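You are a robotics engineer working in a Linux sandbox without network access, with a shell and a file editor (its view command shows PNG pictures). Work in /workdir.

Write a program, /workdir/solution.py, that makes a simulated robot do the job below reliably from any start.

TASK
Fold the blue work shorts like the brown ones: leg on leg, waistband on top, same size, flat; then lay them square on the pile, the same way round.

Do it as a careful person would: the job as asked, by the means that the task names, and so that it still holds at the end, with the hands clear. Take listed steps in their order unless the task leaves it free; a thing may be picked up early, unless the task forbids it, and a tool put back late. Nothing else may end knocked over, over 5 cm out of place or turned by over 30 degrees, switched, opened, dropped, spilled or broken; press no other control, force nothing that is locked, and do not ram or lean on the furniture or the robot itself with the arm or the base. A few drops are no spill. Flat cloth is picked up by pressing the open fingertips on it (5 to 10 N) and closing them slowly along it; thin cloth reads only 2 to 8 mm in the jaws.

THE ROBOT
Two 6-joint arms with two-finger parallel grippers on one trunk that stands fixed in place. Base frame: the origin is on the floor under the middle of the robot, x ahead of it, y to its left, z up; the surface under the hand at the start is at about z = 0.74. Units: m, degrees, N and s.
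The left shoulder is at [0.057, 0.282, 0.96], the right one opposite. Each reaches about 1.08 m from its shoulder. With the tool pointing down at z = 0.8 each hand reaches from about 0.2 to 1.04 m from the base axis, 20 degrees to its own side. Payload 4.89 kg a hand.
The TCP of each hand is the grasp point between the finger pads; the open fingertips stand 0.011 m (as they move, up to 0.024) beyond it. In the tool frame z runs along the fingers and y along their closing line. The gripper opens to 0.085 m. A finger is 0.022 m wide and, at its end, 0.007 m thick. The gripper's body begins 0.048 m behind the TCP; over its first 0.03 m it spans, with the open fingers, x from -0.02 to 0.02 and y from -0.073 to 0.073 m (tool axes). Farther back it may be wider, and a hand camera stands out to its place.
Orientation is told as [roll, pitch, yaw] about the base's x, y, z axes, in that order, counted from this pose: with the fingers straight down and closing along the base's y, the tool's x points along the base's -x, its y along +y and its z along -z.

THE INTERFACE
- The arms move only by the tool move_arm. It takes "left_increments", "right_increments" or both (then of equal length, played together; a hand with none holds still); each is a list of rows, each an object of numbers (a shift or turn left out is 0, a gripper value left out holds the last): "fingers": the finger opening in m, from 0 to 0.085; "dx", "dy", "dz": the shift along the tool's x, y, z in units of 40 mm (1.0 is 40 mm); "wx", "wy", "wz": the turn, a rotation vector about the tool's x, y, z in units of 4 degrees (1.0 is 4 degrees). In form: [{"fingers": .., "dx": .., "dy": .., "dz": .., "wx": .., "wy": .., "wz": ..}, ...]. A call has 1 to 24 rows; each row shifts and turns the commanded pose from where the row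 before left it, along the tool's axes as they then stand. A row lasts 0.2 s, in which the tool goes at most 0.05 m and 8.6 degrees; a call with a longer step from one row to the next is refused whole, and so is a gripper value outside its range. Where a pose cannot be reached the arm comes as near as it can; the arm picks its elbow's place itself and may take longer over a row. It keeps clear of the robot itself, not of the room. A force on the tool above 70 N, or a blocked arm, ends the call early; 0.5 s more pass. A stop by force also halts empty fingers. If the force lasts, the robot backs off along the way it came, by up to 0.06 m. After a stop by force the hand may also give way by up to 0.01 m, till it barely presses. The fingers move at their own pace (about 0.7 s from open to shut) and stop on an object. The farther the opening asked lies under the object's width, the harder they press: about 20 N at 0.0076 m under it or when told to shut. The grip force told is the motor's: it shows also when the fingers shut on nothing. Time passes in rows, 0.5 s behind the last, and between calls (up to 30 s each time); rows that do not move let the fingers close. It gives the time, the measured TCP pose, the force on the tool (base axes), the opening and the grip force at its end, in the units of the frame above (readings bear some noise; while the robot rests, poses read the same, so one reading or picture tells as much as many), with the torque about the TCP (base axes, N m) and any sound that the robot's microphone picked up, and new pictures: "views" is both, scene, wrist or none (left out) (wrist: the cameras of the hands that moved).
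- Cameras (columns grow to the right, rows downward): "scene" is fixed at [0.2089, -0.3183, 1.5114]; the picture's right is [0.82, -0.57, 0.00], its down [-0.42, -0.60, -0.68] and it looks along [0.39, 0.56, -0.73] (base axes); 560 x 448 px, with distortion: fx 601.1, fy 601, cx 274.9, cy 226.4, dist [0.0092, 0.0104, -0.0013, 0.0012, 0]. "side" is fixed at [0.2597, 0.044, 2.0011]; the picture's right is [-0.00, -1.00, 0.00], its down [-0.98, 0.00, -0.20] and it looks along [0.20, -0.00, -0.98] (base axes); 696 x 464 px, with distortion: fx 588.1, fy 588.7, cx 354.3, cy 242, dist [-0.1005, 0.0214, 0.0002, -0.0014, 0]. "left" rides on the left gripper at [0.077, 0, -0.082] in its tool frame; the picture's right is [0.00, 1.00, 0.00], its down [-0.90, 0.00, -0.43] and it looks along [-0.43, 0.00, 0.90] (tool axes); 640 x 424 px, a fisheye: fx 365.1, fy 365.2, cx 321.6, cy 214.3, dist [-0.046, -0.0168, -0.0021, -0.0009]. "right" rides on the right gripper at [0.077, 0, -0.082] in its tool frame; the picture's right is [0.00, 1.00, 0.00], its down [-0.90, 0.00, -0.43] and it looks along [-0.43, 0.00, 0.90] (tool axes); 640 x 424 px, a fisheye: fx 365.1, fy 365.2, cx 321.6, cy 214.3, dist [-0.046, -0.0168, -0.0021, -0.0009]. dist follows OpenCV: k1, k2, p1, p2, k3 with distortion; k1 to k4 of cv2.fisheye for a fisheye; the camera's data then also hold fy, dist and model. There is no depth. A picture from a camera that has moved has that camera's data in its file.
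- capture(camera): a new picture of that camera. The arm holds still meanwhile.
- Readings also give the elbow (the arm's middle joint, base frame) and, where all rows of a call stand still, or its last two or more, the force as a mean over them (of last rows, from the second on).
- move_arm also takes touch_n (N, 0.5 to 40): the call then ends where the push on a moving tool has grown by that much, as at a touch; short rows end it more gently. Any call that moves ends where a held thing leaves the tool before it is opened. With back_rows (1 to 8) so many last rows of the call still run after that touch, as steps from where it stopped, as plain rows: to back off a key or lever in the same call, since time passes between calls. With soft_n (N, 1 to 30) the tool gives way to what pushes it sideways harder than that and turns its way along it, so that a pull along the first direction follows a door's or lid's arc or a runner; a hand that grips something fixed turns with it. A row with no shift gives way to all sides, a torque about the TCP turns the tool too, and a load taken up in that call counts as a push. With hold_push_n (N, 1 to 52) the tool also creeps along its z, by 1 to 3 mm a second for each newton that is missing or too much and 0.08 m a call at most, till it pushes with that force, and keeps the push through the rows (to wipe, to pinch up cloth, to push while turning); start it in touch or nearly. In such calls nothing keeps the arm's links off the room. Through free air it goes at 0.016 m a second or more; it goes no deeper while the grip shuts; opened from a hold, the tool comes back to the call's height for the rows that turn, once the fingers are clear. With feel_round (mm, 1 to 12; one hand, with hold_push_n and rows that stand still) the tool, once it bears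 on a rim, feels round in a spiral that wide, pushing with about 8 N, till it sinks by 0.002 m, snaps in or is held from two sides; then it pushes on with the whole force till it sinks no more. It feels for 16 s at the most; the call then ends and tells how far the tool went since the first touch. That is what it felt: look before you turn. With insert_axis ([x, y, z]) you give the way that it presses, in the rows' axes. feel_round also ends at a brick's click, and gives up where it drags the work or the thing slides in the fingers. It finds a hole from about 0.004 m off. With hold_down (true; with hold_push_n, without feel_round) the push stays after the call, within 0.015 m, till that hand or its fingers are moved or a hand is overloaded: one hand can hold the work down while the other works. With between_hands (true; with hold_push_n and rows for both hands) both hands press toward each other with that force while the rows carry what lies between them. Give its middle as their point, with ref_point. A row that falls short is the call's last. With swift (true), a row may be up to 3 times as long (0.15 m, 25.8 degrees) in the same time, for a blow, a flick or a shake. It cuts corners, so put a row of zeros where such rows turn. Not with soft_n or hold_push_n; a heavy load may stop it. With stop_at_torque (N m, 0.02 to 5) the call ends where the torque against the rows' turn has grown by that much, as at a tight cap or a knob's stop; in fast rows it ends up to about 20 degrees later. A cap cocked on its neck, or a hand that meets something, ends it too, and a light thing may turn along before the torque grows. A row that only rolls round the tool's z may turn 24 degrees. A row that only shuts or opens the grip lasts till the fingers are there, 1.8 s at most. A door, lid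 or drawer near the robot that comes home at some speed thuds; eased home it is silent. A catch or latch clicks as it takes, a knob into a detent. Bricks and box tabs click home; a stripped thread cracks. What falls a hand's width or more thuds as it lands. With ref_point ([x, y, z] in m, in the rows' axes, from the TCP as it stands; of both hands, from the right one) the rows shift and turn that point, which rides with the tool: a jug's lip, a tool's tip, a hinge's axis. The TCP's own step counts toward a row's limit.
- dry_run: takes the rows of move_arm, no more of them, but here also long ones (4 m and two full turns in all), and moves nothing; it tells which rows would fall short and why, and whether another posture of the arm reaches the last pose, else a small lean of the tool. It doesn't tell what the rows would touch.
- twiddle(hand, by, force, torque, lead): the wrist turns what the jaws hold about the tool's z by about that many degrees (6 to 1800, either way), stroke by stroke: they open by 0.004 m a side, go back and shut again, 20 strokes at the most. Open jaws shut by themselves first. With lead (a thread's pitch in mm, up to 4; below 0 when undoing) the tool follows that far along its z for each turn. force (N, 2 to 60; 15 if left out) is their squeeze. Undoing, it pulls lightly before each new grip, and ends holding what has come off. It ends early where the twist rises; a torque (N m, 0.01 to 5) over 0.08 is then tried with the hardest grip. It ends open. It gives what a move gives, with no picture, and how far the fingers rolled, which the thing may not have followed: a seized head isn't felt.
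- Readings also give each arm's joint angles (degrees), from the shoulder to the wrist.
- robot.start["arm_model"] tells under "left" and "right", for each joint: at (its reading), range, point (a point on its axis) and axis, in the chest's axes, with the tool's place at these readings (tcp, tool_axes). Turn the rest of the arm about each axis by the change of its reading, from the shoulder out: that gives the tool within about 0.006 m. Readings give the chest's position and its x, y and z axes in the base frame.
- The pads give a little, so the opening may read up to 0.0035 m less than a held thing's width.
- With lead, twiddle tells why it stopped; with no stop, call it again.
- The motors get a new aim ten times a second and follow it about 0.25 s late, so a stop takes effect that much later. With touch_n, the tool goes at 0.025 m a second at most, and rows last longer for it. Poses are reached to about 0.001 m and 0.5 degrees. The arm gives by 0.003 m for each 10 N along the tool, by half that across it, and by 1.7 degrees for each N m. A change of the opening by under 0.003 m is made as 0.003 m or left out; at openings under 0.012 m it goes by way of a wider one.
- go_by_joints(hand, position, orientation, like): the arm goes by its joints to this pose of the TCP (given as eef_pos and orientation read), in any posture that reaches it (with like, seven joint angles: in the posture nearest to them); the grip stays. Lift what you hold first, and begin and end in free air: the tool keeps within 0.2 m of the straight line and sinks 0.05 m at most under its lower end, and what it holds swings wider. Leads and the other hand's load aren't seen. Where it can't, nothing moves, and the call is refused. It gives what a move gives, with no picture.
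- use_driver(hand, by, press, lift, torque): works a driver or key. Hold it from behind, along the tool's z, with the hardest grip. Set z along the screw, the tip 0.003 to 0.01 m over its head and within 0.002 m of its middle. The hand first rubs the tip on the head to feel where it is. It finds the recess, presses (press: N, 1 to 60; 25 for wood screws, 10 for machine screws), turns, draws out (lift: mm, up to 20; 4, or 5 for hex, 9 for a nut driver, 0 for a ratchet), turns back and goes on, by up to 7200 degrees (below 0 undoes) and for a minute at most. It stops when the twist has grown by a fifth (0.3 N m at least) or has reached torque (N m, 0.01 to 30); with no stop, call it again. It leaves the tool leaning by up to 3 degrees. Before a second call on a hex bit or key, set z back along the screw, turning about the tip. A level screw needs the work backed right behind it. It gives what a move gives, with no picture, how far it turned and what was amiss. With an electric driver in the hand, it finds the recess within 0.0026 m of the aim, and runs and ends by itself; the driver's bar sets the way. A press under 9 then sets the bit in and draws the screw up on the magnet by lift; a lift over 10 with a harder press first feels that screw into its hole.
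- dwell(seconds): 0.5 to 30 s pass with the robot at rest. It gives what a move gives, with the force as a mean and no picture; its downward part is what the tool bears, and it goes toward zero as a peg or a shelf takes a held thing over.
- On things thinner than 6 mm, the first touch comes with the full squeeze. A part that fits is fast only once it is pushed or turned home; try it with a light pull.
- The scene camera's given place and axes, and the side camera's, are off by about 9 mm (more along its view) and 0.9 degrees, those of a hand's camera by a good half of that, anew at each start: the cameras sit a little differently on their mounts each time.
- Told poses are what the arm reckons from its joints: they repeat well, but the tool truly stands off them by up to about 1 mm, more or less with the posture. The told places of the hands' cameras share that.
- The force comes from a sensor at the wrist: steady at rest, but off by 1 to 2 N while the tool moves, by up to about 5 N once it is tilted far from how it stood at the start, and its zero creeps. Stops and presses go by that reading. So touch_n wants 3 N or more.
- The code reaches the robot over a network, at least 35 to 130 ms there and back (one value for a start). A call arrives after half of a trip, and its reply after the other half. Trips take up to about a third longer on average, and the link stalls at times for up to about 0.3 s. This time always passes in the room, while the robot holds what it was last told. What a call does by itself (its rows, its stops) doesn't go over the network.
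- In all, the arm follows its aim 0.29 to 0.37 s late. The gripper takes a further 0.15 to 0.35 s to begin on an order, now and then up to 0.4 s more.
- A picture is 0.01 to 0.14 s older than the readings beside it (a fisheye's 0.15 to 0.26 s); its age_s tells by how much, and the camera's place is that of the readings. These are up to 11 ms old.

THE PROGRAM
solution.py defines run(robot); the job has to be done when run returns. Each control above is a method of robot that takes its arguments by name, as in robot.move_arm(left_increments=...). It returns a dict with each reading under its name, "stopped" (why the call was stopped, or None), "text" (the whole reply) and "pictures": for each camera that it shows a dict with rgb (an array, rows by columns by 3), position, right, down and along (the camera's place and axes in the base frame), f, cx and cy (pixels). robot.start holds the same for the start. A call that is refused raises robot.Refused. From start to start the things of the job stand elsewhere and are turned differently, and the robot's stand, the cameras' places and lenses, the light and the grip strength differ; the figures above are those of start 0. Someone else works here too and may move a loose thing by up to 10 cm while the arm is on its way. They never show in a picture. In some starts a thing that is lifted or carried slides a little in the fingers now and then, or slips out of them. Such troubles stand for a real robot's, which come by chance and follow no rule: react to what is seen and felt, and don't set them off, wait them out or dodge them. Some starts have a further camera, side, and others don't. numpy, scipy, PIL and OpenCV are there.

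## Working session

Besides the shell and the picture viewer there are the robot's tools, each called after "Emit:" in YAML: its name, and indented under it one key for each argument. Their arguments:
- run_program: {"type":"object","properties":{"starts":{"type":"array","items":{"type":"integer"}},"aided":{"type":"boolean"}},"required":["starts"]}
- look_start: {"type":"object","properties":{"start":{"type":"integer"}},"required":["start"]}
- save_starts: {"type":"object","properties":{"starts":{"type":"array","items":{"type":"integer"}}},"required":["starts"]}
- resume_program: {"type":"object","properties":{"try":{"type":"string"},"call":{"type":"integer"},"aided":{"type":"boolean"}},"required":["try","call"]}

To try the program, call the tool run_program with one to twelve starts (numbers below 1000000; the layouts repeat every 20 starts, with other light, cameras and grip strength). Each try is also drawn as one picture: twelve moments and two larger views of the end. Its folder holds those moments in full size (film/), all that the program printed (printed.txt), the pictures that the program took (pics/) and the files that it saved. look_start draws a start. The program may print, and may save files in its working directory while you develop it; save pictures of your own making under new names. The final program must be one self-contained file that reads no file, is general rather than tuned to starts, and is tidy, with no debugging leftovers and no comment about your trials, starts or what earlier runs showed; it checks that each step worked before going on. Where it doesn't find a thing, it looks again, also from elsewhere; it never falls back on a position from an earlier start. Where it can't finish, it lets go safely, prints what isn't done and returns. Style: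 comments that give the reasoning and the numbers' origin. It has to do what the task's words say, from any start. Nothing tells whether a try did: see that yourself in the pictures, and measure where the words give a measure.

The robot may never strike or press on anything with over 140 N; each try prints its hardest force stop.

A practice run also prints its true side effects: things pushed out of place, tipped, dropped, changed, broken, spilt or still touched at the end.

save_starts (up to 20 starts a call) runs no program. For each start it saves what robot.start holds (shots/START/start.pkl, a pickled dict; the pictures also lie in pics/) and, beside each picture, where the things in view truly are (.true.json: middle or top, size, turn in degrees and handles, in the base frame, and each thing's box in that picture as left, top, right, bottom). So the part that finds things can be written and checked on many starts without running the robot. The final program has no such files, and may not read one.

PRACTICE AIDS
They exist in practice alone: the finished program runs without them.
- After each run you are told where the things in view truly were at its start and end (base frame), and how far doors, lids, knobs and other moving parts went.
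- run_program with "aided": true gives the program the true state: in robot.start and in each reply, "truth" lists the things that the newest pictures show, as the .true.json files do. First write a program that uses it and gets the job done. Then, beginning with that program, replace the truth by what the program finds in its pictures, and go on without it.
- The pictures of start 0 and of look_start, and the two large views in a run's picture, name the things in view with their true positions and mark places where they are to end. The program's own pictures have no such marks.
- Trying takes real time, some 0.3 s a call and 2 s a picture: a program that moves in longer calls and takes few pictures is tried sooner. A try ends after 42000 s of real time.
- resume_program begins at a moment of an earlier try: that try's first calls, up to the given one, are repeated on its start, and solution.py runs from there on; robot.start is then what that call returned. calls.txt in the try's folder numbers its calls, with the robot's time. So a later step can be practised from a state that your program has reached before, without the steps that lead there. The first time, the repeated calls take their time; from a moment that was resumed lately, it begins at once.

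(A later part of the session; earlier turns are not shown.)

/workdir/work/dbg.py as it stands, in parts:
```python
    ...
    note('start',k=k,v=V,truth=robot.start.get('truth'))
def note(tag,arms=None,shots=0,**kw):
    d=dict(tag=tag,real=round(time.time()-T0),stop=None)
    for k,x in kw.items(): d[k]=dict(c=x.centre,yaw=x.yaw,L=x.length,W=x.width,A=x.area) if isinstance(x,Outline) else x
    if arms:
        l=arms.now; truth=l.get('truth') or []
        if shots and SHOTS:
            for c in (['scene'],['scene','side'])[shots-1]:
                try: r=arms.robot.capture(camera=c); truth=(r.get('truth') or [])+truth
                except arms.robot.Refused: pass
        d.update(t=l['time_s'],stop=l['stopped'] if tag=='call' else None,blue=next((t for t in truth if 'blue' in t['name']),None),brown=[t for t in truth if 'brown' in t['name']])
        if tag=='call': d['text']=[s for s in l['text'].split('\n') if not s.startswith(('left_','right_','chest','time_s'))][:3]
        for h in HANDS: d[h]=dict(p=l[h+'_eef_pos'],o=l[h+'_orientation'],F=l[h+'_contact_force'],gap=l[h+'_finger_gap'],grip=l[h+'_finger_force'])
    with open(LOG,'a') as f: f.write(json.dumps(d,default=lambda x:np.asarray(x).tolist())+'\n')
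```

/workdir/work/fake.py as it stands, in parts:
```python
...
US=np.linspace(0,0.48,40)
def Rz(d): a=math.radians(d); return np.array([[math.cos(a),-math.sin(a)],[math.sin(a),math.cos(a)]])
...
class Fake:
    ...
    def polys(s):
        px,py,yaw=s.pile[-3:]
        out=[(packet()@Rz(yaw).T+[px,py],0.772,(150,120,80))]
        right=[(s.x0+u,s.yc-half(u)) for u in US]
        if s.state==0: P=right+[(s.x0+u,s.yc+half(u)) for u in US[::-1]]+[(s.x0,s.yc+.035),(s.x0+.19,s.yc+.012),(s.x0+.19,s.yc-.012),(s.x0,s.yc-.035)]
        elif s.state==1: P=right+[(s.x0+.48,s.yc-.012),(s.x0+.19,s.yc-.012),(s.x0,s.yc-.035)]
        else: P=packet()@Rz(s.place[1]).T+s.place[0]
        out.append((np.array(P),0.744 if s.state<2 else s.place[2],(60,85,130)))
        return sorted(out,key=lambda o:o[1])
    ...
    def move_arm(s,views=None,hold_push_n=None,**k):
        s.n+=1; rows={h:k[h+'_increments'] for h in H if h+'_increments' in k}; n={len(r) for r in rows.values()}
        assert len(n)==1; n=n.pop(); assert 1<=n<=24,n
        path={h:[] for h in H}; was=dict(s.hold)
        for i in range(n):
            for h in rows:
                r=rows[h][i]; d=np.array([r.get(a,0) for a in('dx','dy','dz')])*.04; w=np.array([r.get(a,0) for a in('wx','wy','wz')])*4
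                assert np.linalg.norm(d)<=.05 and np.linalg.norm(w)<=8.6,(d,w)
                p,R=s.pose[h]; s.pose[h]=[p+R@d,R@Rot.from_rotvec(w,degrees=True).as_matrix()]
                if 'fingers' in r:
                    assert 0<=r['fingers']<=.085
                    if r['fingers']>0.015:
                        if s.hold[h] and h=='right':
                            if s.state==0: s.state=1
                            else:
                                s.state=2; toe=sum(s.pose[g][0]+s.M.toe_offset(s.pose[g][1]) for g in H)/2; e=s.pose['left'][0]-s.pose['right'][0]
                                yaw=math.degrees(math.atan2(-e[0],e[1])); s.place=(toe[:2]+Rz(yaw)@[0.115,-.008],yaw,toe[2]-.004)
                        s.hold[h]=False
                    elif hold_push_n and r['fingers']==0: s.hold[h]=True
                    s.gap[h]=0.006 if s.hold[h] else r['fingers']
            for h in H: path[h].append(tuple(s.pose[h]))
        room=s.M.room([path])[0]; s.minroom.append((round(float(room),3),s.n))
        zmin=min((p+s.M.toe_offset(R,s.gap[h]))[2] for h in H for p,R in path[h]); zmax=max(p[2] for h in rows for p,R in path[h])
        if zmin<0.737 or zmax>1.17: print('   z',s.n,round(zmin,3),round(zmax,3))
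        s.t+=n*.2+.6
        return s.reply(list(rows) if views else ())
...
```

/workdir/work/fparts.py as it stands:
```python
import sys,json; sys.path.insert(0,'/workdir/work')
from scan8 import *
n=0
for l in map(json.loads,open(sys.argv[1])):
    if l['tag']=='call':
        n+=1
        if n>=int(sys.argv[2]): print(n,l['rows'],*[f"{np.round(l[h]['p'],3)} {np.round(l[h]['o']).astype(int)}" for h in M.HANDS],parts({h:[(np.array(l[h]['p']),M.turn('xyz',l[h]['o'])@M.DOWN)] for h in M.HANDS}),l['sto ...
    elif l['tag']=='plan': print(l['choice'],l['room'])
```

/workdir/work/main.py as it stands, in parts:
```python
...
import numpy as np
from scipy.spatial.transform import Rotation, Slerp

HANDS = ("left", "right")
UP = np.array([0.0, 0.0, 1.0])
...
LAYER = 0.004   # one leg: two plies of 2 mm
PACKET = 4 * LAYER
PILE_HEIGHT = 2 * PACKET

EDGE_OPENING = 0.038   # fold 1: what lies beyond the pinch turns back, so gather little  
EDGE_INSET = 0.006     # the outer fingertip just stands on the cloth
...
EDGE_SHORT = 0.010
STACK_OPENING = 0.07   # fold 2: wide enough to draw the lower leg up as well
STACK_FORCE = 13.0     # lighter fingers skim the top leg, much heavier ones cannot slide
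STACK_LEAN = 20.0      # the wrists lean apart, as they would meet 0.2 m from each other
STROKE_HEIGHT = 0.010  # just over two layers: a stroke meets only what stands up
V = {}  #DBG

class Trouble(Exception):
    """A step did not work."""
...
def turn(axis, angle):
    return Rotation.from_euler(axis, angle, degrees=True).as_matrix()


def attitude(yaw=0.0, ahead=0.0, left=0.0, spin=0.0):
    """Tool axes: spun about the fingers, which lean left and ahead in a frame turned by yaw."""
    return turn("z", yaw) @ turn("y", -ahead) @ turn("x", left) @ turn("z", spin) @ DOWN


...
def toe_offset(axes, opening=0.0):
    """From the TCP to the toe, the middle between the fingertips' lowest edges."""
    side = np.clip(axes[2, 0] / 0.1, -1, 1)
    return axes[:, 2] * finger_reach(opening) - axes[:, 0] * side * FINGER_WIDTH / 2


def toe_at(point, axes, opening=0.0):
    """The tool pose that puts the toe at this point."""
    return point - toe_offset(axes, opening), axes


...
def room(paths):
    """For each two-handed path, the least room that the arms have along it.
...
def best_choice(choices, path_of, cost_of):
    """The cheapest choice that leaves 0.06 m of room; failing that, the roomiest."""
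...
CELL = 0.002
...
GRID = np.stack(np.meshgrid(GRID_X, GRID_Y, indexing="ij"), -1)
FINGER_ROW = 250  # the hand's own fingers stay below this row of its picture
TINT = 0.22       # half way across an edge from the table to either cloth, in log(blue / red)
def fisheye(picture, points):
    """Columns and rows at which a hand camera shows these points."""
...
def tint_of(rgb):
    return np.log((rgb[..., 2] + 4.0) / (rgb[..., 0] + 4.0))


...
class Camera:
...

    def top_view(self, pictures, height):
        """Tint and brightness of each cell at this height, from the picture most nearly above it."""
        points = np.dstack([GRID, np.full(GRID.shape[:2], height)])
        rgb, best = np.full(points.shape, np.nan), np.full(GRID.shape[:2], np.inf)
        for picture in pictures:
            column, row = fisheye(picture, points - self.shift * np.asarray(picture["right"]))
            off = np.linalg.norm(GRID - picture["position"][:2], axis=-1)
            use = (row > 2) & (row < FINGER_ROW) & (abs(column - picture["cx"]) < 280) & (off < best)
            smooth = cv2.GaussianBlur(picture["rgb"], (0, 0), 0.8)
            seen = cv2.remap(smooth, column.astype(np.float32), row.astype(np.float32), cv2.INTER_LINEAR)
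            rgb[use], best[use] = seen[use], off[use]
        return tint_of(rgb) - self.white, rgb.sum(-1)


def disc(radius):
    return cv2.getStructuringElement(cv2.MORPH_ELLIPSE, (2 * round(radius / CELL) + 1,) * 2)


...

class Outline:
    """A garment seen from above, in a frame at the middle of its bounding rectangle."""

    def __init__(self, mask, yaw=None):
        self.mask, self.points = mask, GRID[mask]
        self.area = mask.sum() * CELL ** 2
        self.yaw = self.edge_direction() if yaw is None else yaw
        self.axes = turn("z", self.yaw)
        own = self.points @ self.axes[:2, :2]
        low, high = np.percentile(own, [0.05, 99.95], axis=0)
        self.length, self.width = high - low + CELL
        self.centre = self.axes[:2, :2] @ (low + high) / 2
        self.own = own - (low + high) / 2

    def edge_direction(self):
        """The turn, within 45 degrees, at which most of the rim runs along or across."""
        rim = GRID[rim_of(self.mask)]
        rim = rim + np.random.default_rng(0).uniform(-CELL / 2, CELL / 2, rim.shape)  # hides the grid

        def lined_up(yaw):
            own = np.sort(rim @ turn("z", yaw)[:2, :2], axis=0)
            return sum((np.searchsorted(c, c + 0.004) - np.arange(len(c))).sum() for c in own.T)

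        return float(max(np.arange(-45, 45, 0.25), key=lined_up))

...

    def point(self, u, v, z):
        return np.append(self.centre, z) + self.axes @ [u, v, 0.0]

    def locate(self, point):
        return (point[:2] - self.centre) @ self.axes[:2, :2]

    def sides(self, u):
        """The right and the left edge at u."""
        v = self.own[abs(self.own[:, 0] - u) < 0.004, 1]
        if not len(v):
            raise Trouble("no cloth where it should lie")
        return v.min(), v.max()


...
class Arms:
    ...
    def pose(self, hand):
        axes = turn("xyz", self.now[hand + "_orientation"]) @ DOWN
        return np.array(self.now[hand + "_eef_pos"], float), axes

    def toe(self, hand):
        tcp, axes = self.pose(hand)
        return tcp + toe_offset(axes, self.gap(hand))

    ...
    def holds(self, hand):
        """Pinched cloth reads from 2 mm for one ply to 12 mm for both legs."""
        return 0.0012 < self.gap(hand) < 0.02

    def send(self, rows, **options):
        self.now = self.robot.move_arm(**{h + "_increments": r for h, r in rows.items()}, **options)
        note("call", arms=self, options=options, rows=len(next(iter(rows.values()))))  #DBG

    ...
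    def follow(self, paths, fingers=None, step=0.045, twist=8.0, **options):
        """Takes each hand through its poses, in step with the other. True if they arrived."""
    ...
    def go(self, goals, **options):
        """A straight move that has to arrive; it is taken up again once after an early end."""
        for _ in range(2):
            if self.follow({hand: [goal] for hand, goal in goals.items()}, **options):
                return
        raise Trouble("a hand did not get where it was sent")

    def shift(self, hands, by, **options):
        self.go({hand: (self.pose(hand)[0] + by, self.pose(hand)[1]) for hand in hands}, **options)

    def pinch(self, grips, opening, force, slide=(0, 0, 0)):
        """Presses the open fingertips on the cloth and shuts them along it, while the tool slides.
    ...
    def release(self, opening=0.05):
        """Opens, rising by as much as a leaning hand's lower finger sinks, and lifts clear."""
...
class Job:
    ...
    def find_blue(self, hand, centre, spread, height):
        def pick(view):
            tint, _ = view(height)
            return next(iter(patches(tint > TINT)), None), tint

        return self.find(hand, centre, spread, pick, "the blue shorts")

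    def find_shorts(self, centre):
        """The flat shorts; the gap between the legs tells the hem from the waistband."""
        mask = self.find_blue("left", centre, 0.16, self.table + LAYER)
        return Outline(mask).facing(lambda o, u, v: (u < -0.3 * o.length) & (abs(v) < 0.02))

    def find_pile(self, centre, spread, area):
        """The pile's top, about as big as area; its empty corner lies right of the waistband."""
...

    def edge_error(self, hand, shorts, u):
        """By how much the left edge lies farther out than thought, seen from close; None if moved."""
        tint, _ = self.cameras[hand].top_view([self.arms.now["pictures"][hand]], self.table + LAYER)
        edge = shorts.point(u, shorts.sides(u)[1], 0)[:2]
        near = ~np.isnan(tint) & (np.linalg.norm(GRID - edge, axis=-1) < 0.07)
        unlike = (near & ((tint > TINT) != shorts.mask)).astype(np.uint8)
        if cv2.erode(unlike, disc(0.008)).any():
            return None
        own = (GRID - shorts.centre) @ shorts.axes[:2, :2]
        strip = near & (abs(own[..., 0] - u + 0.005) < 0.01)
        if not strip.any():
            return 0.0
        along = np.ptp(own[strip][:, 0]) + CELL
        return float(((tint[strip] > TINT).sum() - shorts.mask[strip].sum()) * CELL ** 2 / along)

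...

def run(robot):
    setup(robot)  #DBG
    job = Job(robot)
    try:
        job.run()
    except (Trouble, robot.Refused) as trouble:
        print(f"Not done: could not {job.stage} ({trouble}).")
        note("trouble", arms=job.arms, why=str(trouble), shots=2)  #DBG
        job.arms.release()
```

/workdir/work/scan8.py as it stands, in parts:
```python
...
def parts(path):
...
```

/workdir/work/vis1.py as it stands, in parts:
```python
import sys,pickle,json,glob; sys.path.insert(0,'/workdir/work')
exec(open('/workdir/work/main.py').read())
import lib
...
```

View /workdir/work/t.png

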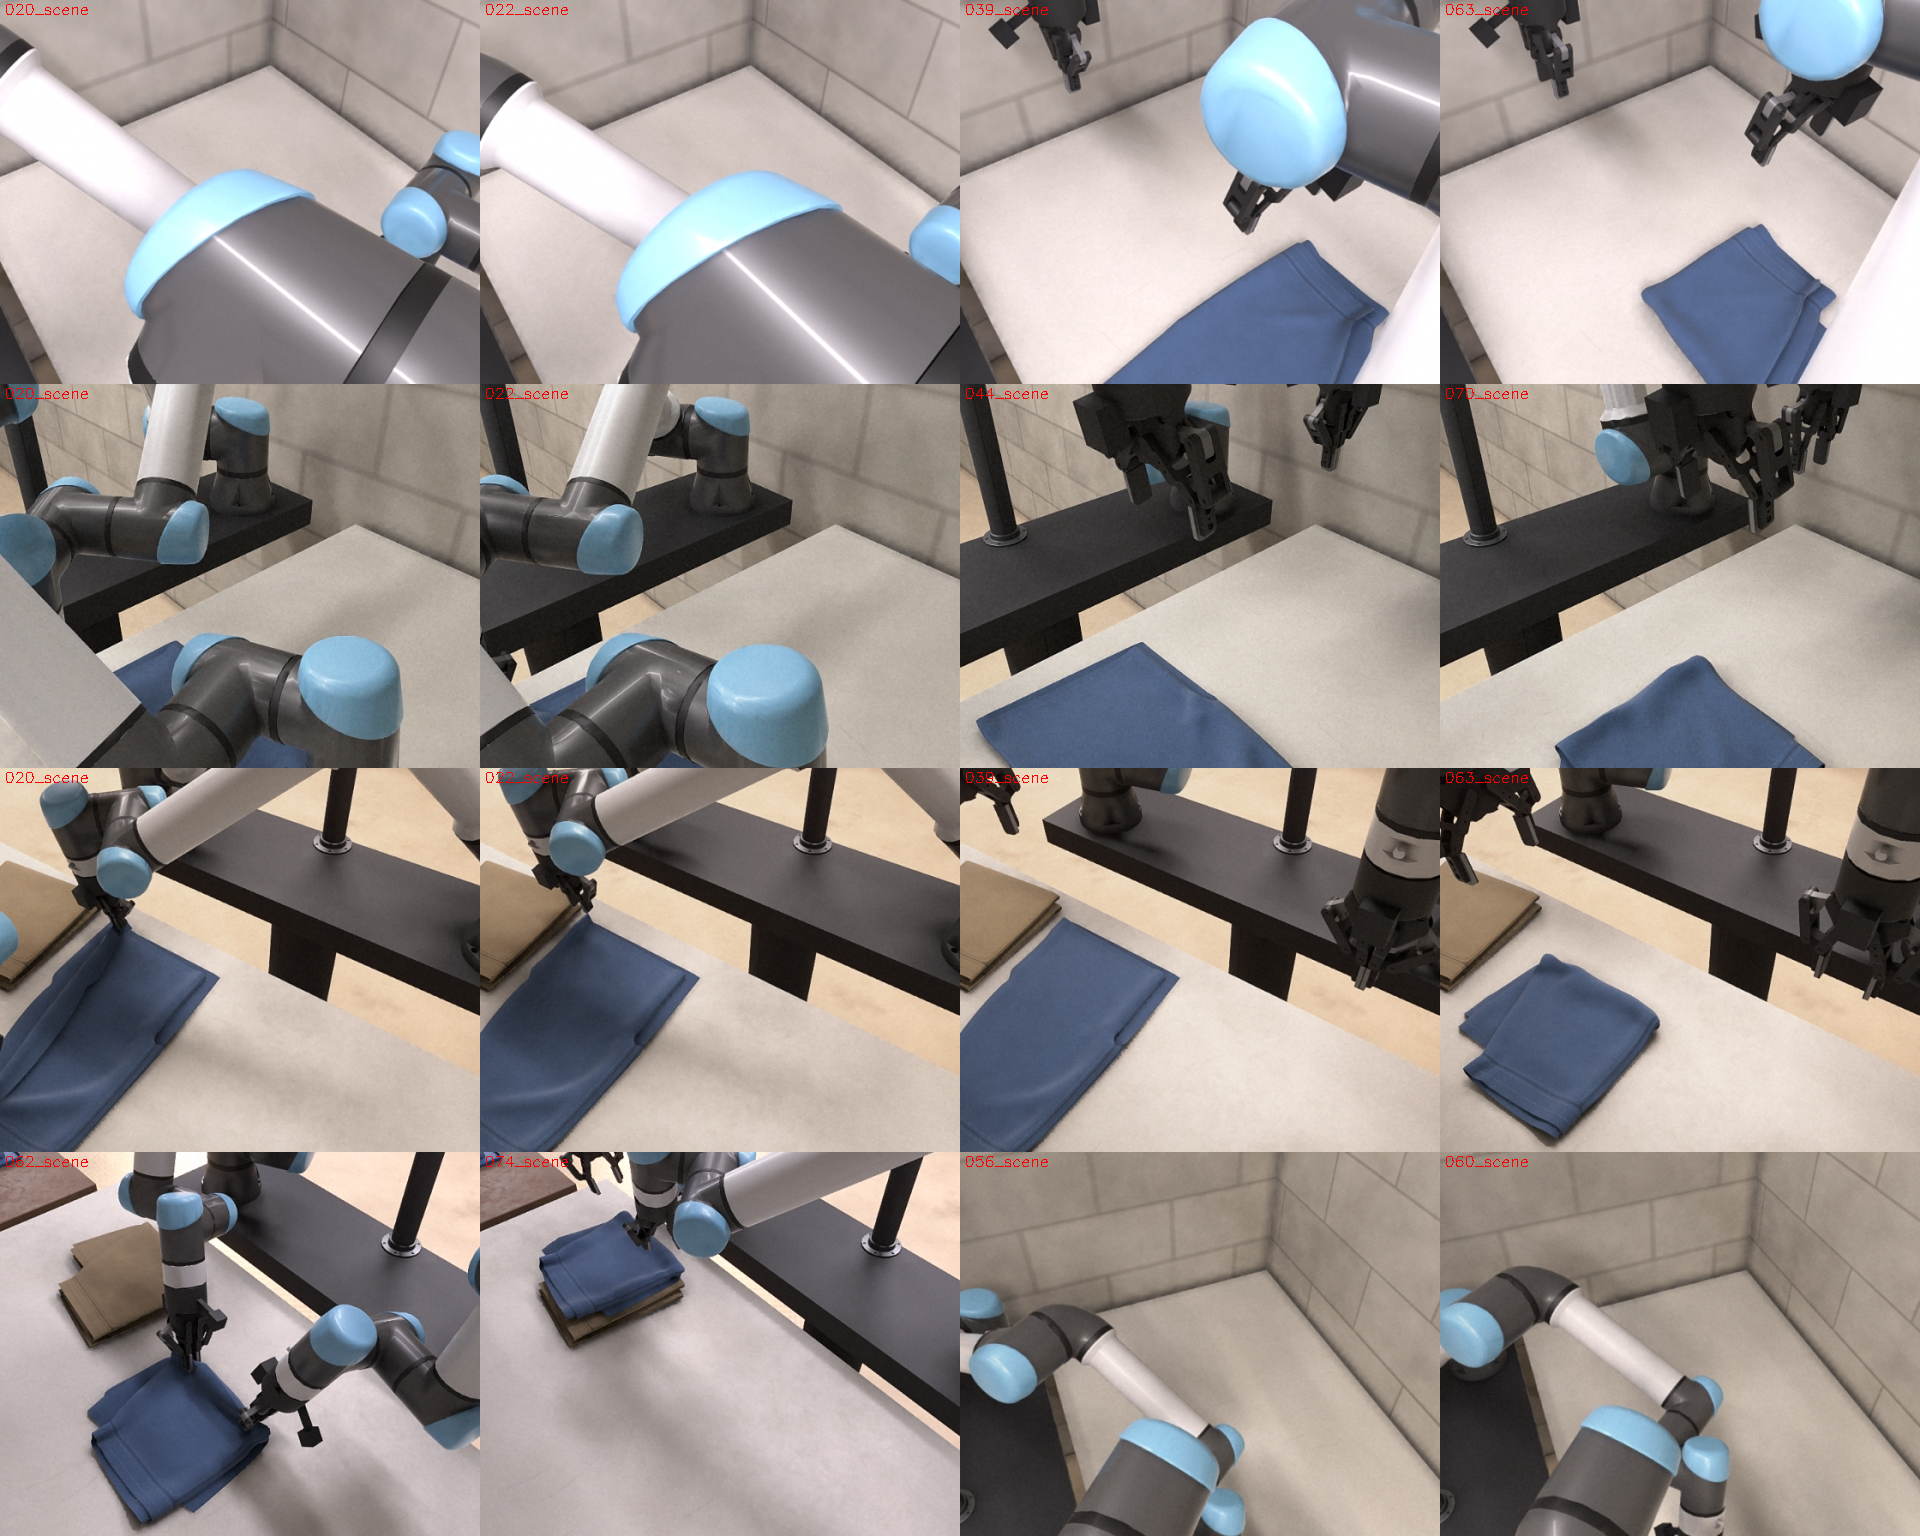

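```bash
cd /workdir && cat > work/scan9.py <<'EOF'
import sys; sys.path.insert(0,'/workdir/work')
from scan8 import *
A=M.attitude
def path(x0,yc,al,ar,yf,yaw,s0,s1,xn,uh=0.09,uw=0.44):
    P={}
    for h,u,a in(('left',uh,al),('right',uw,ar)):
        R=M.turn('z',yaw); hang=.281
        at=lambda v,z,s: M.toe_at(np.array([xn+.24,yf,.74+z])+R@[u-.24,v,0],M.turn('z',yaw)@M.turn('x',s)@A(ahead=a))
        e=-0.036
        P[h]=[M.toe_at(np.array([x0+u,yc,.744+z]),A(ahead=a)) for z in(0,.08)]
        P[h]+=[at(e-hang,hang+.03,s0[h])]+[at(e-hang*(1-t),hang*(1-t)+.015*t,s0[h]+(s1-s0[h])*t) for t in(.25,.5,.75,1)]
        p,ax=P[h][-1]; P[h].append((p-.08*ax[:,2],ax))
        a0,a1=P[h][1],P[h][2]; P[h].insert(2,((a0[0]+a1[0])/2,M.Slerp([0,1],M.Rotation.from_matrix([a0[1],a1[1]]))(.5).as_matrix()))
    return P
for x0,yc in [(.25,.03),(.35,.03),(.25,.13),(.35,.13)]:
  for s1 in(-15,-30):
    ch=list(itertools.product((-25,-10,5),(0,15,30),(.1,.16,.22),(0,-15),(0,-20),(0,20)))
    f=lambda al,ar,yf,yaw,sl,sr: path(x0,yc,al,ar,yf,yaw,dict(left=sl,right=sr),s1,.26)
    r=M.room([f(*c) for c in ch]); o=np.argsort(-r)[:3]
    print(x0,yc,s1,(r>.06).sum(),[(ch[i],round(r[i],3)) for i in o]); print('    ',parts(f(*ch[o[0]])))
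EOF
python3 work/scan9.py
```

```text
0.25 0.03 -15 67 [((5, 0, 0.1, -15, -20, 0), np.float64(0.123)), ((5, 0, 0.1, -15, -20, 20), np.float64(0.123)), ((-10, 0, 0.16, -15, -20, 0), np.float64(0.122))]
     x62:144 x62:123 x62:148 x71:130 x62:188 x65:197 lself15:166 lreach:124 lreach:132
0.25 0.03 -30 27 [((5, 15, 0.1, -15, 0, 0), np.float64(0.096)), ((5, 15, 0.1, -15, 0, 20), np.float64(0.096)), ((5, 15, 0.1, -15, -20, 0), np.float64(0.096))]
     x65:118 x65:118 x65:112 x62:102 x65:119 x65:132 x65:146 lreach:96 lreach:99
0.35 0.03 -15 67 [((-10, 0, 0.16, -15, -20, 0), np.float64(0.118)), ((-10, 0, 0.1, 0, -20, 20), np.float64(0.118)), ((-10, 0, 0.16, -15, 0, 20), np.float64(0.118))]
     x65:118 x65:118 x65:132 x65:162 x65:163 x65:163 x65:163 lself15:142 x65:151
0.35 0.03 -30 27 [((5, 15, 0.1, -15, 0, 0), np.float64(0.096)), ((5, 15, 0.1, -15, 0, 20), np.float64(0.096)), ((5, 15, 0.1, -15, -20, 0), np.float64(0.096))]
     x65:113 x65:113 x65:110 x62:102 x65:119 x65:132 x65:146 lreach:96 lreach:99
0.25 0.13 -15 79 [((-10, 0, 0.16, -15, 0, 20), np.float64(0.132)), ((-10, 0, 0.16, -15, -20, 0), np.float64(0.132)), ((-10, 0, 0.16, -15, -20, 20), np.float64(0.132))]
     x65:132 x65:132 x65:137 x62:146 x65:153 x65:156 x65:159 lself15:142 x65:151
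0.25 0.13 -30 33 [((5, 15, 0.1, -15, 0, 0), np.float64(0.096)), ((5, 15, 0.1, -15, 0, 20), np.float64(0.096)), ((5, 15, 0.1, -15, -20, 0), np.float64(0.096))]
     x65:128 x65:128 x65:118 x62:102 x65:119 x65:132 x65:146 lreach:96 lreach:99
0.35 0.13 -15 46 [((5, 15, 0.1, -15, -20, 20), np.float64(0.122)), ((5, 15, 0.1, -15, -20, 0), np.float64(0.122)), ((5, 15, 0.1, 0, -20, 20), np.float64(0.115))]
     x65:122 x65:122 x75:135 x71:140 x75:151 x75:151 x75:152 lreach:124 lreach:132
0.35 0.13 -30 33 [((5, 15, 0.1, -15, 0, 0), np.float64(0.096)), ((5, 15, 0.1, -15, 0, 20), np.float64(0.096)), ((5, 15, 0.1, -15, -20, 0), np.float64(0.096))]
     x65:122 x65:122 x65:116 x62:102 x65:119 x65:132 x65:146 lreach:96 lreach:99
```

```bash
cd /workdir && cp work/main.py work/main_edge.py && python3 - <<'EOF'
p='work/main.py'; s=open(p).read()
def rep(a,b,n=1):
    global s
    assert s.count(a)>=1,a
    s=s.replace(a,b)
def cut(a,b,new):
    global s
    i=s.index(a); j=s.index(b,i); s=s[:i]+new+s[j:]

cut('EDGE_OPENING = 0.038','STACK_OPENING','''MIDDLE_OPENING = 0.085
MIDDLE_FORCE = 12.0
FROM_HEM, FROM_WAIST = 0.10, 0.04
MIDDLE_SWAY = -25
''')
rep('STROKE_HEIGHT = 0.010  # just over two layers: a stroke meets only what stands up\n','')
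rep('''class Outline:
    """A garment seen from above, in a frame at the middle of its bounding rectangle."""
''','''class Frame:
    """A place on the table with the directions u and v."""

    def __init__(self, centre, yaw):
        self.centre, self.yaw, self.axes = np.array(centre, float), yaw, turn("z", yaw)

    def point(self, u, v, z):
        return np.append(self.centre, z) + self.axes @ [u, v, 0.0]

    def locate(self, points):
        return (points[..., :2] - self.centre) @ self.axes[:2, :2]


class Outline(Frame):
    """A garment seen from above, in a frame at the middle of its bounding rectangle."""
''')
cut('''        self.yaw = self.edge_direction() if''','''    def edge_direction''','''        yaw = self.edge_direction() if yaw is None else yaw
        turned = Frame((0, 0), yaw)
        low, high = np.percentile(turned.locate(self.points), [0.05, 99.95], axis=0)
        super().__init__(turned.point(*(low + high) / 2, 0)[:2], yaw)
        self.length, self.width = high - low + CELL
        self.own = self.locate(self.points)

''')
cut('''    def point(self, u, v, z):
        return np.append(self.centre, z) + self.axes @ [u, v, 0.0]

    def locate(self, point):''','    def sides','')
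cut('''    def top_view(self''','''def disc(''','''    def colours(self, picture, points):
        """The colours at these points, NaN where the picture does not show them."""
        column, row = fisheye(picture, points - self.shift * np.asarray(picture["right"]))
        smooth = cv2.GaussianBlur(picture["rgb"].astype(np.float32), (0, 0), 0.8)
        rgb = cv2.remap(smooth, column.astype(np.float32), row.astype(np.float32), cv2.INTER_LINEAR)
        rgb[(row < 2) | (row > FINGER_ROW) | (abs(column - picture["cx"]) > 280)] = np.nan
        return rgb

    def top_view(self, pictures, height):
        """Tint and brightness of each cell at this height, from the picture most nearly above it."""
        points = np.dstack([GRID, np.full(GRID.shape[:2], height)])
        rgb, best = np.full(points.shape, np.nan), np.full(GRID.shape[:2], np.inf)
        for picture in pictures:
            seen = self.colours(picture, points)
            off = np.linalg.norm(GRID - picture["position"][:2], axis=-1)
            use = ~np.isnan(seen[..., 0]) & (off < best)
            rgb[use], best[use] = seen[use], off[use]
        return tint_of(rgb) - self.white, rgb.sum(-1)


''')
cut('    def edge_error(','def run(robot)','''    def unmoved(self, hand, outline, spot, height):
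        """Whether the hand's last picture shows the cloth round a spot as the outline has it."""
        tint, _ = self.cameras[hand].top_view([self.arms.now["pictures"][hand]], height)
        near = ~np.isnan(tint) & (np.linalg.norm(GRID - spot[:2], axis=-1) < 0.1)
        unlike = (near & ((tint > TINT) != outline.mask)).astype(np.uint8)
        return not cv2.erode(unlike, disc(0.008)).any()

    def centre_line(self, hand, shorts, u):
        """The v about which the close view is most nearly mirrored: the seam, or the gap between the legs."""
        step = 0.0005
        vs = np.arange(-0.07, 0.07 + step / 2, step)
        points = np.array([[shorts.point(w, v, self.table + LAYER) for v in vs]
                           for w in np.arange(u - 0.07, u - 0.02, 0.001)])
        light = np.log(self.cameras[hand].colours(self.arms.now["pictures"][hand], points).sum(-1))
        profile = np.nan_to_num(np.nanmean(light, axis=0))
        detail = profile - gaussian_filter1d(profile, 0.004 / step, mode="nearest")
        match, middles = np.convolve(detail, detail), np.linspace(vs[0], vs[-1], 2 * len(vs) - 1)
        return float(middles[np.argmax(np.where(abs(middles) < 0.02, match, -np.inf))])

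    # -- lifting and laying down

    def carry(self, paths, **options):
        if not self.arms.follow(paths, **options) or not all(self.arms.holds(hand) for hand in HANDS):
            raise Trouble("the shorts did not stay in both hands all the way")

    # -- first fold

    def plan_legs(self, shorts, pile, us):
        hang = shorts.width / 2 - MIDDLE_OPENING / 2 + 0.006
        end = hang - shorts.width / 2

        def place_of(y, yaw):
            return Frame((0.26 + shorts.length / 2, y), yaw)

        def path_of(lean_left, lean_right, y, yaw, sway):
            place, paths = place_of(y, yaw), {}
            for hand, lean in zip(HANDS, (lean_left, lean_right)):
                def at(frame, v, z, roll):
                    axes = frame.axes @ turn("x", roll) @ attitude(ahead=lean)
                    return toe_at(frame.point(us[hand], v, self.table + z), axes)

                first = sway if hand == "left" else 0
                lifted = Frame((place.centre[0], shorts.centre[1]), shorts.yaw)
                paths[hand] = [at(shorts, 0, 0.1, 0), at(lifted, 0, hang + 0.04, first),
                               at(place, end - hang - 0.01, hang + 0.04, first)]
                paths[hand] += [at(place, end - (hang + 0.01) * (1 - t), hang * (1 - t) + V.get("low1", 0.012) * t,
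                                   first + (MIDDLE_SWAY - first) * t) for t in np.linspace(0, 1, 5)]
            return paths

        def clear_of_pile(y, yaw):
            u, v = place_of(y, yaw).locate(pile.points).T
            return not ((abs(u) < shorts.length / 2 + 0.03) & (v > -shorts.width / 2 - 0.04)).any()

        places = [p for p in itertools.product(np.arange(0.06, 0.25, 0.04), (0, -10)) if clear_of_pile(*p)]
        choices = [(a, b, *p, sway) for a in (-15, -5, 5) for b in (0, 10, 20) for p in places for sway in (0, -20)]
        choice = best_choice(choices, path_of, lambda a, b, y, yaw, sway: abs(a) + abs(b) + abs(yaw) + abs(sway) / 5)
        return dict(zip(HANDS, choice)), place_of(*choice[2:4]), path_of(*choice)

    def fold_legs(self, shorts, pile):
        """Lifts the shorts by their centre line and lays them down leg on leg. None if not caught."""
        arms = self.arms
        us = {"left": FROM_HEM - shorts.length / 2, "right": shorts.length / 2 - FROM_WAIST}
        leans, place, paths = self.plan_legs(shorts, pile, us)
        axes = {hand: attitude(shorts.yaw, leans[hand]) for hand in HANDS}
        spots = {hand: shorts.point(us[hand], 0, self.table + LAYER) for hand in HANDS}
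        hovers = {h: toe_at(spots[h] - 0.075 * axes[h][:, 2], axes[h], MIDDLE_OPENING) for h in HANDS}
        if not arms.follow({h: [hovers[h]] * 3 for h in HANDS}, fingers=MIDDLE_OPENING, views="wrist"):
            raise Trouble("a hand did not get over the shorts")
        errors = {hand: self.centre_line(hand, shorts, us[hand]) for hand in HANDS}
        still = [self.unmoved(hand, shorts, spots[hand], self.table + LAYER) for hand in HANDS]
        note("hover", arms=arms, errors=errors, why=str(still))  #DBG
        grips = {h: (shorts.point(us[h], errors[h], self.table + LAYER), axes[h]) for h in HANDS}
        if not arms.pinch(grips, MIDDLE_OPENING, MIDDLE_FORCE):
            raise Trouble("no pinch")
        note("pinched", arms=arms, table=[arms.toe(h)[2] for h in HANDS], shots=2, views=1)  #DBG
        self.carry({hand: path[:1] for hand, path in paths.items()}, step=0.025)
        note("raised", arms=arms, shots=2, views=1)  #DBG
        self.carry({hand: path[1:3] for hand, path in paths.items()}, step=0.025, twist=4)
        note("hung", arms=arms, shots=2)  #DBG
        self.carry({hand: path[3:] for hand, path in paths.items()}, step=0.025)
        note("draped", arms=arms, shots=2)  #DBG
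        arms.release(V.get("open1", 0.04))
        return place

    # -- second fold and laying down

    @staticmethod
    def stack_axes(hand, yaw, ahead=0.0):
        """Jaws closing along u, with the wrists leaning apart."""
        return attitude(yaw, ahead, -STACK_LEAN if hand == "left" else STACK_LEAN, spin=-90)

    def drape(self, place, top, hold, hang):
        """Plans the way from where the waistband touches down to where the fold ends.

        hold gives each toe's (u, v) on the laid packet, hang the cloth below the toes.
        """
        def path_of(start, first, last):
            paths = {}
            for hand, (u, v) in hold.items():
                high, low = top + hang, top + PACKET + LAYER
                way = [(start, high + 0.04, first)]
                way += [(start + (u - start) * t, high + (low - high) * t, first + (last - first) * t)
                        for t in np.linspace(0, 1, 5)]
                paths[hand] = [toe_at(place.point(w, v, z), self.stack_axes(hand, place.yaw, ahead))
                               for w, z, ahead in way]
            return paths

        # Starting a little beyond the far edge, the packet is drawn taut at the end.
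        ideal = hold["left"][0] + hang + 0.01
        choices = list(itertools.product(ideal - np.arange(0, 0.07, 0.02), range(0, 61, 10), range(-40, 31, 5)))
        return path_of(*best_choice(choices, path_of, lambda start, first, last: (
            2000 * (ideal - start) + abs(first - 20) / 5 + abs(last - V.get("last", 15)) / 2)))

    def lay(self, origin, place, top, hold, hang):
        arms = self.arms
        paths = self.drape(place, top, hold, hang)
        rise = {hand: paths[hand][0][0][2] - arms.pose(hand)[0][2] for hand in HANDS}
        # Rising toward the waistband, the cloth peels off the table instead of being dragged.
        self.carry({h: [(arms.pose(h)[0] + origin.axes @ [0.1, 0, rise[h]], self.stack_axes(h, origin.yaw, 10))]
                    for h in HANDS}, step=0.03)
        note("lifted", arms=arms, shots=2)  #DBG
        self.carry({hand: path[:1] for hand, path in paths.items()}, step=0.03, twist=4)
        self.carry({hand: path[1:] for hand, path in paths.items()}, step=0.025)
        note("laid", arms=arms, shots=1)  #DBG
        arms.release()

    def grip_across(self, grips, opening, force, slide=(0, 0, 0)):
        for hand in ("right", "left"):
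            self.arms.go({hand: toe_at(grips[hand][0] + 0.06 * UP, grips[hand][1], opening)}, fingers=opening)
        if not self.arms.pinch(grips, opening, force, slide):
            raise Trouble("the fingers did not catch the shorts")

    def run(self):
        arms = self.arms
        arms.go({"right": self.ASIDE})
        shorts = self.find_shorts((0.54, 0.08))
        arms.go({"left": self.REST})
        self.stage = "find the pile"
        pile = self.find_pile((0.48, -0.46), 0.13, shorts.area / 3)
        arms.go({"right": self.ASIDE})
        note("found", arms=arms, shorts=shorts, pile=pile)  #DBG

        self.stage = "lay leg on leg"
        place = self.fold_legs(shorts, pile)
        arms.go({"left": self.REST})

        self.stage = "fold the legs under the waist"
        middle = place.point(0, -shorts.width / 4, 0)[:2]
        half = Outline(self.find_blue("right", middle, 0.08, self.table + 2 * LAYER))
        note("half", arms=arms, half=half, pile=pile, shots=2)  #DBG
        u = half.length / 2 - pile.length - V.get("extra", 0.004)
        right, left = half.sides(u)[0], half.width / 2
        vs = {"left": left - 0.04, "right": right + 0.033}
        self.grip_across({h: (half.point(u, vs[h], self.table + 3 * LAYER), self.stack_axes(h, half.yaw)) for h in HANDS},
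                         STACK_OPENING, STACK_FORCE)
        note("pinched2", arms=arms, shots=1)  #DBG
        hang = half.length / 2 - u - STACK_OPENING / 2 + 0.006
        slack = {"left": -0.001, "right": 0.001}
        hold = {h: (pile.length / 2 - hang, half.locate(arms.toe(h))[1] + slack[h]) for h in HANDS}
        spot = Frame([0.56, half.centre[1]], 0.0)
        self.lay(half, spot, self.table, hold, hang)
        arms.go({"left": self.REST})
        packet = Outline(self.find_blue("right", spot.centre, 0.08, self.table + PACKET))
        note("packet", arms=arms, packet=packet, shots=2)  #DBG

        self.stage = "lay them on the pile"
        pile = self.find_pile(pile.centre, 0.08, shorts.area / 3)
        W, d, ahead = V.get("W3", 0.06), V.get("d3", 0.042), V.get("a3", 14)
        u = -packet.length / 2 + d - W / 2
        right, left = packet.sides(-packet.length / 2 + d)[0], packet.width / 2
        vs = {"left": left - 0.045, "right": right + 0.033}
        z = self.table + PACKET + 0.004 - W / 2 * math.sin(math.radians(ahead))
        slide = packet.axes @ turn("y", -ahead) @ [(W - 0.012) / 2 * V.get("s3", 1), 0, 0]
        self.grip_across({h: (packet.point(u, vs[h], z), self.stack_axes(h, packet.yaw, ahead)) for h in HANDS},
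                         W, V.get("F3", 9), slide)
        note("pinched3", arms=arms, shots=1)  #DBG
        hang = packet.length - d + 0.008
        side = (pile.width - packet.width) / 2
        hold = {h: (packet.length / 2 - hang, packet.locate(arms.toe(h))[1] + side + slack[h]) for h in HANDS}
        self.lay(packet, pile, self.table + PILE_HEIGHT, hold, hang)
        arms.go({"left": self.REST})
        laid = Outline(self.find_blue("right", pile.centre, 0.08, self.table + PILE_HEIGHT + PACKET))
        note("done", arms=arms, laid=laid, pile=pile, shots=2)  #DBG
        if V.get("press"):  #DBG
            axes = attitude(pile.yaw, -20, 0, spin=0)  #DBG
            for v in (-0.075, 0.02, 0.11):  #DBG
                arms.follow({"right": [toe_at(pile.point(-pile.length / 2 + 0.012, v, self.table + z), axes, 0.04) for z in (0.1, 0.055)]}, fingers=0.04)  #DBG
                arms.send({"right": [{}] * 7}, hold_push_n=V["press"])  #DBG
                arms.shift(["right"], 0.06 * UP)  #DBG
            laid = Outline(self.find_blue("right", pile.centre, 0.08, self.table + PILE_HEIGHT + PACKET))  #DBG
            note("pressed", arms=arms, laid=laid, pile=pile, shots=2)  #DBG


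''')
rep('from scipy.spatial','from scipy.ndimage import gaussian_filter1d\nfrom scipy.spatial')
open(p,'w').write(s)

p='work/dbg.py'; s=open(p).read()
rep("def note(tag,arms=None,shots=0,**kw):\n    d=dict(tag=tag,","def note(tag,arms=None,shots=0,views=0,**kw):\n    d=dict(tag=tag,shots=shots,")
rep("for c in (['scene'],['scene','side'])[shots-1]:","for c in (['scene'],['scene','side'])[shots-1]+['left','right']*views:")
open(p,'w').write(s)

p='work/fake.py'; s=open(p).read()
rep("if s.state==0: s.state=1\n","""if s.state==0:
                                s.state=1; e=s.pose['right'][0]-s.pose['left'][0]; toe=s.pose['right'][0]+s.M.toe_offset(s.pose['right'][1]); e=toe-s.pose['left'][0]-s.M.toe_offset(s.pose['left'][1])
                                yaw=math.degrees(math.atan2(e[1],e[0])); s.half=(toe[:2]+Rz(yaw)@[-0.44,0.036],yaw)
""")
rep("elif s.state==1: P=right+[(s.x0+.48,s.yc-.012),(s.x0+.19,s.yc-.012),(s.x0,s.yc-.035)]","elif s.state==1: P=np.array([(u,-half(u)) for u in US]+[(.48,-.008),(.19,-.008),(0,-.035)])@Rz(s.half[1]).T+s.half[0]")
open(p,'w').write(s)
EOF
cat > work/variants.py <<'EOF'
VARIANTS={0:dict(press=10),3:dict(FROM_HEM=0.13,press=20),9:dict(FROM_HEM=0.07),12:dict(FROM_HEM=0.16,s3=0.5),13:dict(FROM_HEM=0.215,FROM_WAIST=0.06),
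 1:dict(FROM_HEM=0.13,MIDDLE_FORCE=8,press=10),10:dict(FROM_HEM=0.13,MIDDLE_SWAY=0,last=30),18:dict(FROM_HEM=0.13,MIDDLE_OPENING=0.07,FROM_WAIST=0.07),
 14:dict(MIDDLE_SWAY=-35,MIDDLE_FORCE=16,press=20),17:dict(FROM_HEM=0.145,FROM_WAIST=0.07,MIDDLE_SWAY=-15,W3=0.05,d3=0.035),7:dict(FROM_HEM=0.115,FROM_WAIST=0.025,low1=0.02),11:dict(FROM_HEM=0.16,MIDDLE_OPENING=0.065,a3=0)}
EOF
cat work/main.py work/dbg.py work/variants.py > solution.py; timeout 550 python3 work/fake.py 0 1 14 3 9 12 13 10 18 17 7 11; for k in 0 3 9 10 14 18; do grep '"plan"' /tmp/fake/log$k.jsonl | cut -c45- | tr '\n' ' '; echo; done
```

```text
   z 10 0.734 0.768
0 calls 86 sim 131 cpu 5 room [(0.066, 66), (0.066, 68), (0.068, 64), (0.076, 57)] pile [ 0.454 -0.467  7.   ] end (array([ 0.458, -0.47 ]), 7.3)
   z 10 0.734 0.768
1 calls 86 sim 133 cpu 3 room [(-0.035, 28), (-0.035, 29), (0.013, 30), (0.065, 64)] pile [ 0.463 -0.52  21.   ] end (array([ 0.463, -0.521]), 21.0)
   z 10 0.734 0.768
14 calls 86 sim 134 cpu 3 room [(0.019, 28), (0.019, 29), (0.062, 64), (0.063, 30)] pile [ 0.454 -0.526 21.   ] end (array([ 0.463, -0.527]), 21.0)
   z 10 0.734 0.769
3 calls 86 sim 133 cpu 3 room [(0.06, 20), (0.06, 23), (0.068, 29), (0.071, 64)] pile [ 0.489 -0.42  -6.   ] end (array([ 0.497, -0.424]), -6.0)
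   z 10 0.734 0.768
9 calls 73 sim 112 cpu 5 room [(0.052, 28), (0.052, 29), (0.059, 68), (0.065, 66)] pile [ 0.475 -0.475  7.   ] end (array([ 0.482, -0.478]), 6.8)
   z 10 0.734 0.768
12 calls 73 sim 112 cpu 4 room [(-0.035, 28), (-0.035, 29), (0.013, 30), (0.062, 20)] pile [ 0.543 -0.44  20.   ] end (array([ 0.551, -0.442]), 19.7)
   z 10 0.734 0.768
13 calls 73 sim 112 cpu 5 room [(0.035, 15), (0.04, 8), (0.04, 9), (0.04, 20)] pile [ 0.509 -0.503 -7.   ] end (array([ 0.516, -0.508]), -7.3)
   z 10 0.734 0.768
10 calls 73 sim 113 cpu 5 room [(0.046, 47), (0.046, 48), (0.06, 64), (0.064, 66)] pile [ 0.569 -0.447 -6.   ] end (array([ 0.575, -0.452]), -5.7)
18 calls 73 sim 113 cpu 5 room [(0.033, 28), (0.033, 29), (0.065, 64), (0.066, 66)] pile [ 0.425 -0.378 -6.   ] end (array([ 0.429, -0.383]), -5.7)
   z 10 0.734 0.768
17 calls 73 sim 112 cpu 5 room [(0.071, 63), (0.072, 20), (0.072, 23), (0.076, 64)] pile [  0.557  -0.496 -26.   ] end (array([ 0.556, -0.498]), -26.0)
   z 10 0.734 0.768
7 calls 73 sim 111 cpu 5 room [(0.069, 66), (0.069, 68), (0.069, 69), (0.072, 64)] pile [ 0.432 -0.518 11.   ] end (array([ 0.438, -0.52 ]), 11.0)
11 calls 73 sim 112 cpu 5 room [(0.049, 8), (0.055, 29), (0.057, 9), (0.058, 28)] pile [ 0.45 -0.38  0.  ] end (array([ 0.46 , -0.384]), 0.0)
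": null, "choice": [-5, 0, 0.06, 0, -20], "room": 0.07913070210030684} ": null, "choice": [0.15042268897297434, 20, 15], "room": 0.09286200328560362} ": null, "choice": [0.15200000000000016, 20, -15], "room": 0.06771670335463775} 
": null, "choice": [-5, 10, 0.14, 0, 0], "room": 0.06040527990268094} ": null, "choice": [0.15054105733158818, 20, 15], "room": 0.1173500673522706} ": null, "choice": [0.15300000000000016, 20, 10], "room": 0.07110193628828798} 
": null, "choice": [-5, 0, 0.1, 0, -20], "room": 0.07327278197118983} ": null, "choice": [0.15031908648921483, 20, 15], "room": 0.1136946298522439} ": null, "choice": [0.15200000000000016, 20, -5], "room": 0.06580319032071813} 
": null, "choice": [-5, 0, 0.14, 0, 0], "room": 0.07211070942231254} ": null, "choice": [0.15069053518331652, 20, 30], "room": 0.09985682046113087} ": null, "choice": [0.15425559402684394, 40, 30], "room": 0.06012131124462755} 
": null, "choice": [-5, 0, 0.06, 0, -20], "room": 0.08003429879496476} ": null, "choice": [0.15043654051498137, 20, 15], "room": 0.09275004654129226} ": null, "choice": [0.15200000000000016, 20, -25], "room": 0.06224211434671237} 
": null, "choice": [-5, 0, 0.14, -10, 0], "room": 0.06962001830817191} ": null, "choice": [0.15059952984372454, 20, 15], "room": 0.11489830762965508} ": null, "choice": [0.1523269313556616, 20, -5], "room": 0.06483697619712722} 
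```

```bash
cd /workdir && python3 work/fparts.py /tmp/fake/log1.jsonl 5 | head -26; python3 work/fparts.py /tmp/fake/log12.jsonl 16 | head -10
```

```text
5 14 [0.45 0.33 1.05] [0 0 0] [ 0.48  -0.388  1.124] [  0  12 -90] lself15:244 
6 8 [0.45 0.33 1.05] [0 0 0] [ 0.48  -0.648  1.124] [  0  12 -90] lself15:244 
7 12 [0.45 0.33 1.05] [0 0 0] [ 0.48 -0.38  1.1 ] [0 0 0] lself15:244 
[-5, 0, 0.14, 0, 0] 0.07173650486854935
8 15 [0.427 0.023 0.83 ] [0 5 0] [0.741 0.023 0.83 ] [0 0 0] x65:101 
9 3 [0.42  0.022 0.759] [0 5 0] [0.741 0.003 0.758] [0 0 0] x65:111 
10 17 [0.421 0.022 0.768] [0 5 0] [0.741 0.003 0.767] [0 0 0] x65:110 
11 4 [0.422 0.023 0.865] [0 5 0] [0.741 0.023 0.864] [0 0 0] x65:106 
12 18 [ 0.383 -0.184  1.082] [0 5 0] [ 0.702 -0.184  1.082] [0 0 0] x52:72 
13 21 [0.383 0.114 0.774] [-25   5  -2] [0.702 0.114 0.774] [-25   0   0] rreach:83 
14 4 [0.383 0.114 0.783] [-25   5  -2] [0.702 0.114 0.782] [-25   0   0] rreach:81 
15 5 [0.391 0.152 0.864] [-25   5  -2] [0.702 0.152 0.864] [-25   0   0] rreach:-35 
16 6 [0.45 0.33 1.05] [0 0 0] [0.702 0.152 0.864] [-25   0   0] rreach:-35 
17 14 [0.45 0.33 1.05] [0 0 0] [0.501 0.005 1.124] [  0  12 -90] x77:228 
18 6 [0.45 0.33 1.05] [0 0 0] [ 0.501 -0.155  1.124] [  0  12 -90] lself15:244 
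19 7 [0.45 0.33 1.05] [0 0 0] [ 0.449 -0.11   0.831] [  0  20 -90] rself15:191 
20 12 [0.448 0.088 0.831] [  0 -20 -90] [ 0.449 -0.11   0.831] [  0  20 -90] x77:116 
21 2 [0.448 0.088 0.774] [  0 -20 -90] [ 0.449 -0.11   0.774] [  0  20 -90] x77:116 
22 15 [0.448 0.09  0.779] [  0 -20 -90] [ 0.449 -0.112  0.779] [  0  20 -90] x77:119 
[0.1504549881191593, 20, 15] 0.11734988845658995
23 10 [0.548 0.09  1.061] [ 11 -20 -93] [ 0.549 -0.112  1.061] [ 11  20 -86] x77:119 
24 6 [0.701 0.089 1.061] [ 21 -19 -97] [ 0.701 -0.111  1.061] [ 21  19 -83] x77:117 
25 18 [0.438 0.089 0.785] [ 16 -19 -95] [ 0.438 -0.111  0.785] [ 16  19 -85] x77:117 
26 4 [0.438 0.089 0.792] [ 16 -19 -95] [ 0.438 -0.111  0.792] [ 16  19 -85] x77:117 
27 5 [0.416 0.12  0.874] [ 16 -19 -95] [ 0.416 -0.142  0.874] [ 16  19 -85] rreach:120 
28 12 [0.45 0.33 1.05] [0 0 0] [ 0.416 -0.142  0.874] [ 16  19 -85] rreach:120 
[-5, 0, 0.14, 0, 0] 0.06161674629346351
16 6 [0.45 0.33 1.05] [0 0 0] [0.702 0.152 0.864] [-25   0   0] rreach:-35 
17 14 [0.45 0.33 1.05] [0 0 0] [0.501 0.005 1.124] [  0  12 -90] x77:227 
18 6 [0.45 0.33 1.05] [0 0 0] [ 0.501 -0.155  1.124] [  0  12 -90] lself15:244 
19 7 [0.45 0.33 1.05] [0 0 0] [ 0.457 -0.11   0.831] [  0  20 -90] rself15:196 
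20 12 [0.456 0.088 0.831] [  0 -20 -90] [ 0.457 -0.11   0.831] [  0  20 -90] x77:116 
21 2 [0.456 0.088 0.774] [  0 -20 -90] [ 0.457 -0.11   0.774] [  0  20 -90] x77:116 
22 15 [0.456 0.09  0.779] [  0 -20 -90] [ 0.457 -0.112  0.779] [  0  20 -90] x77:119 
[0.15031826240935742, 20, 15] 0.11730640371625817
23 10 [0.556 0.09  1.06 ] [ 11 -20 -93] [ 0.557 -0.112  1.06 ] [ 11  20 -86] x77:119 
```

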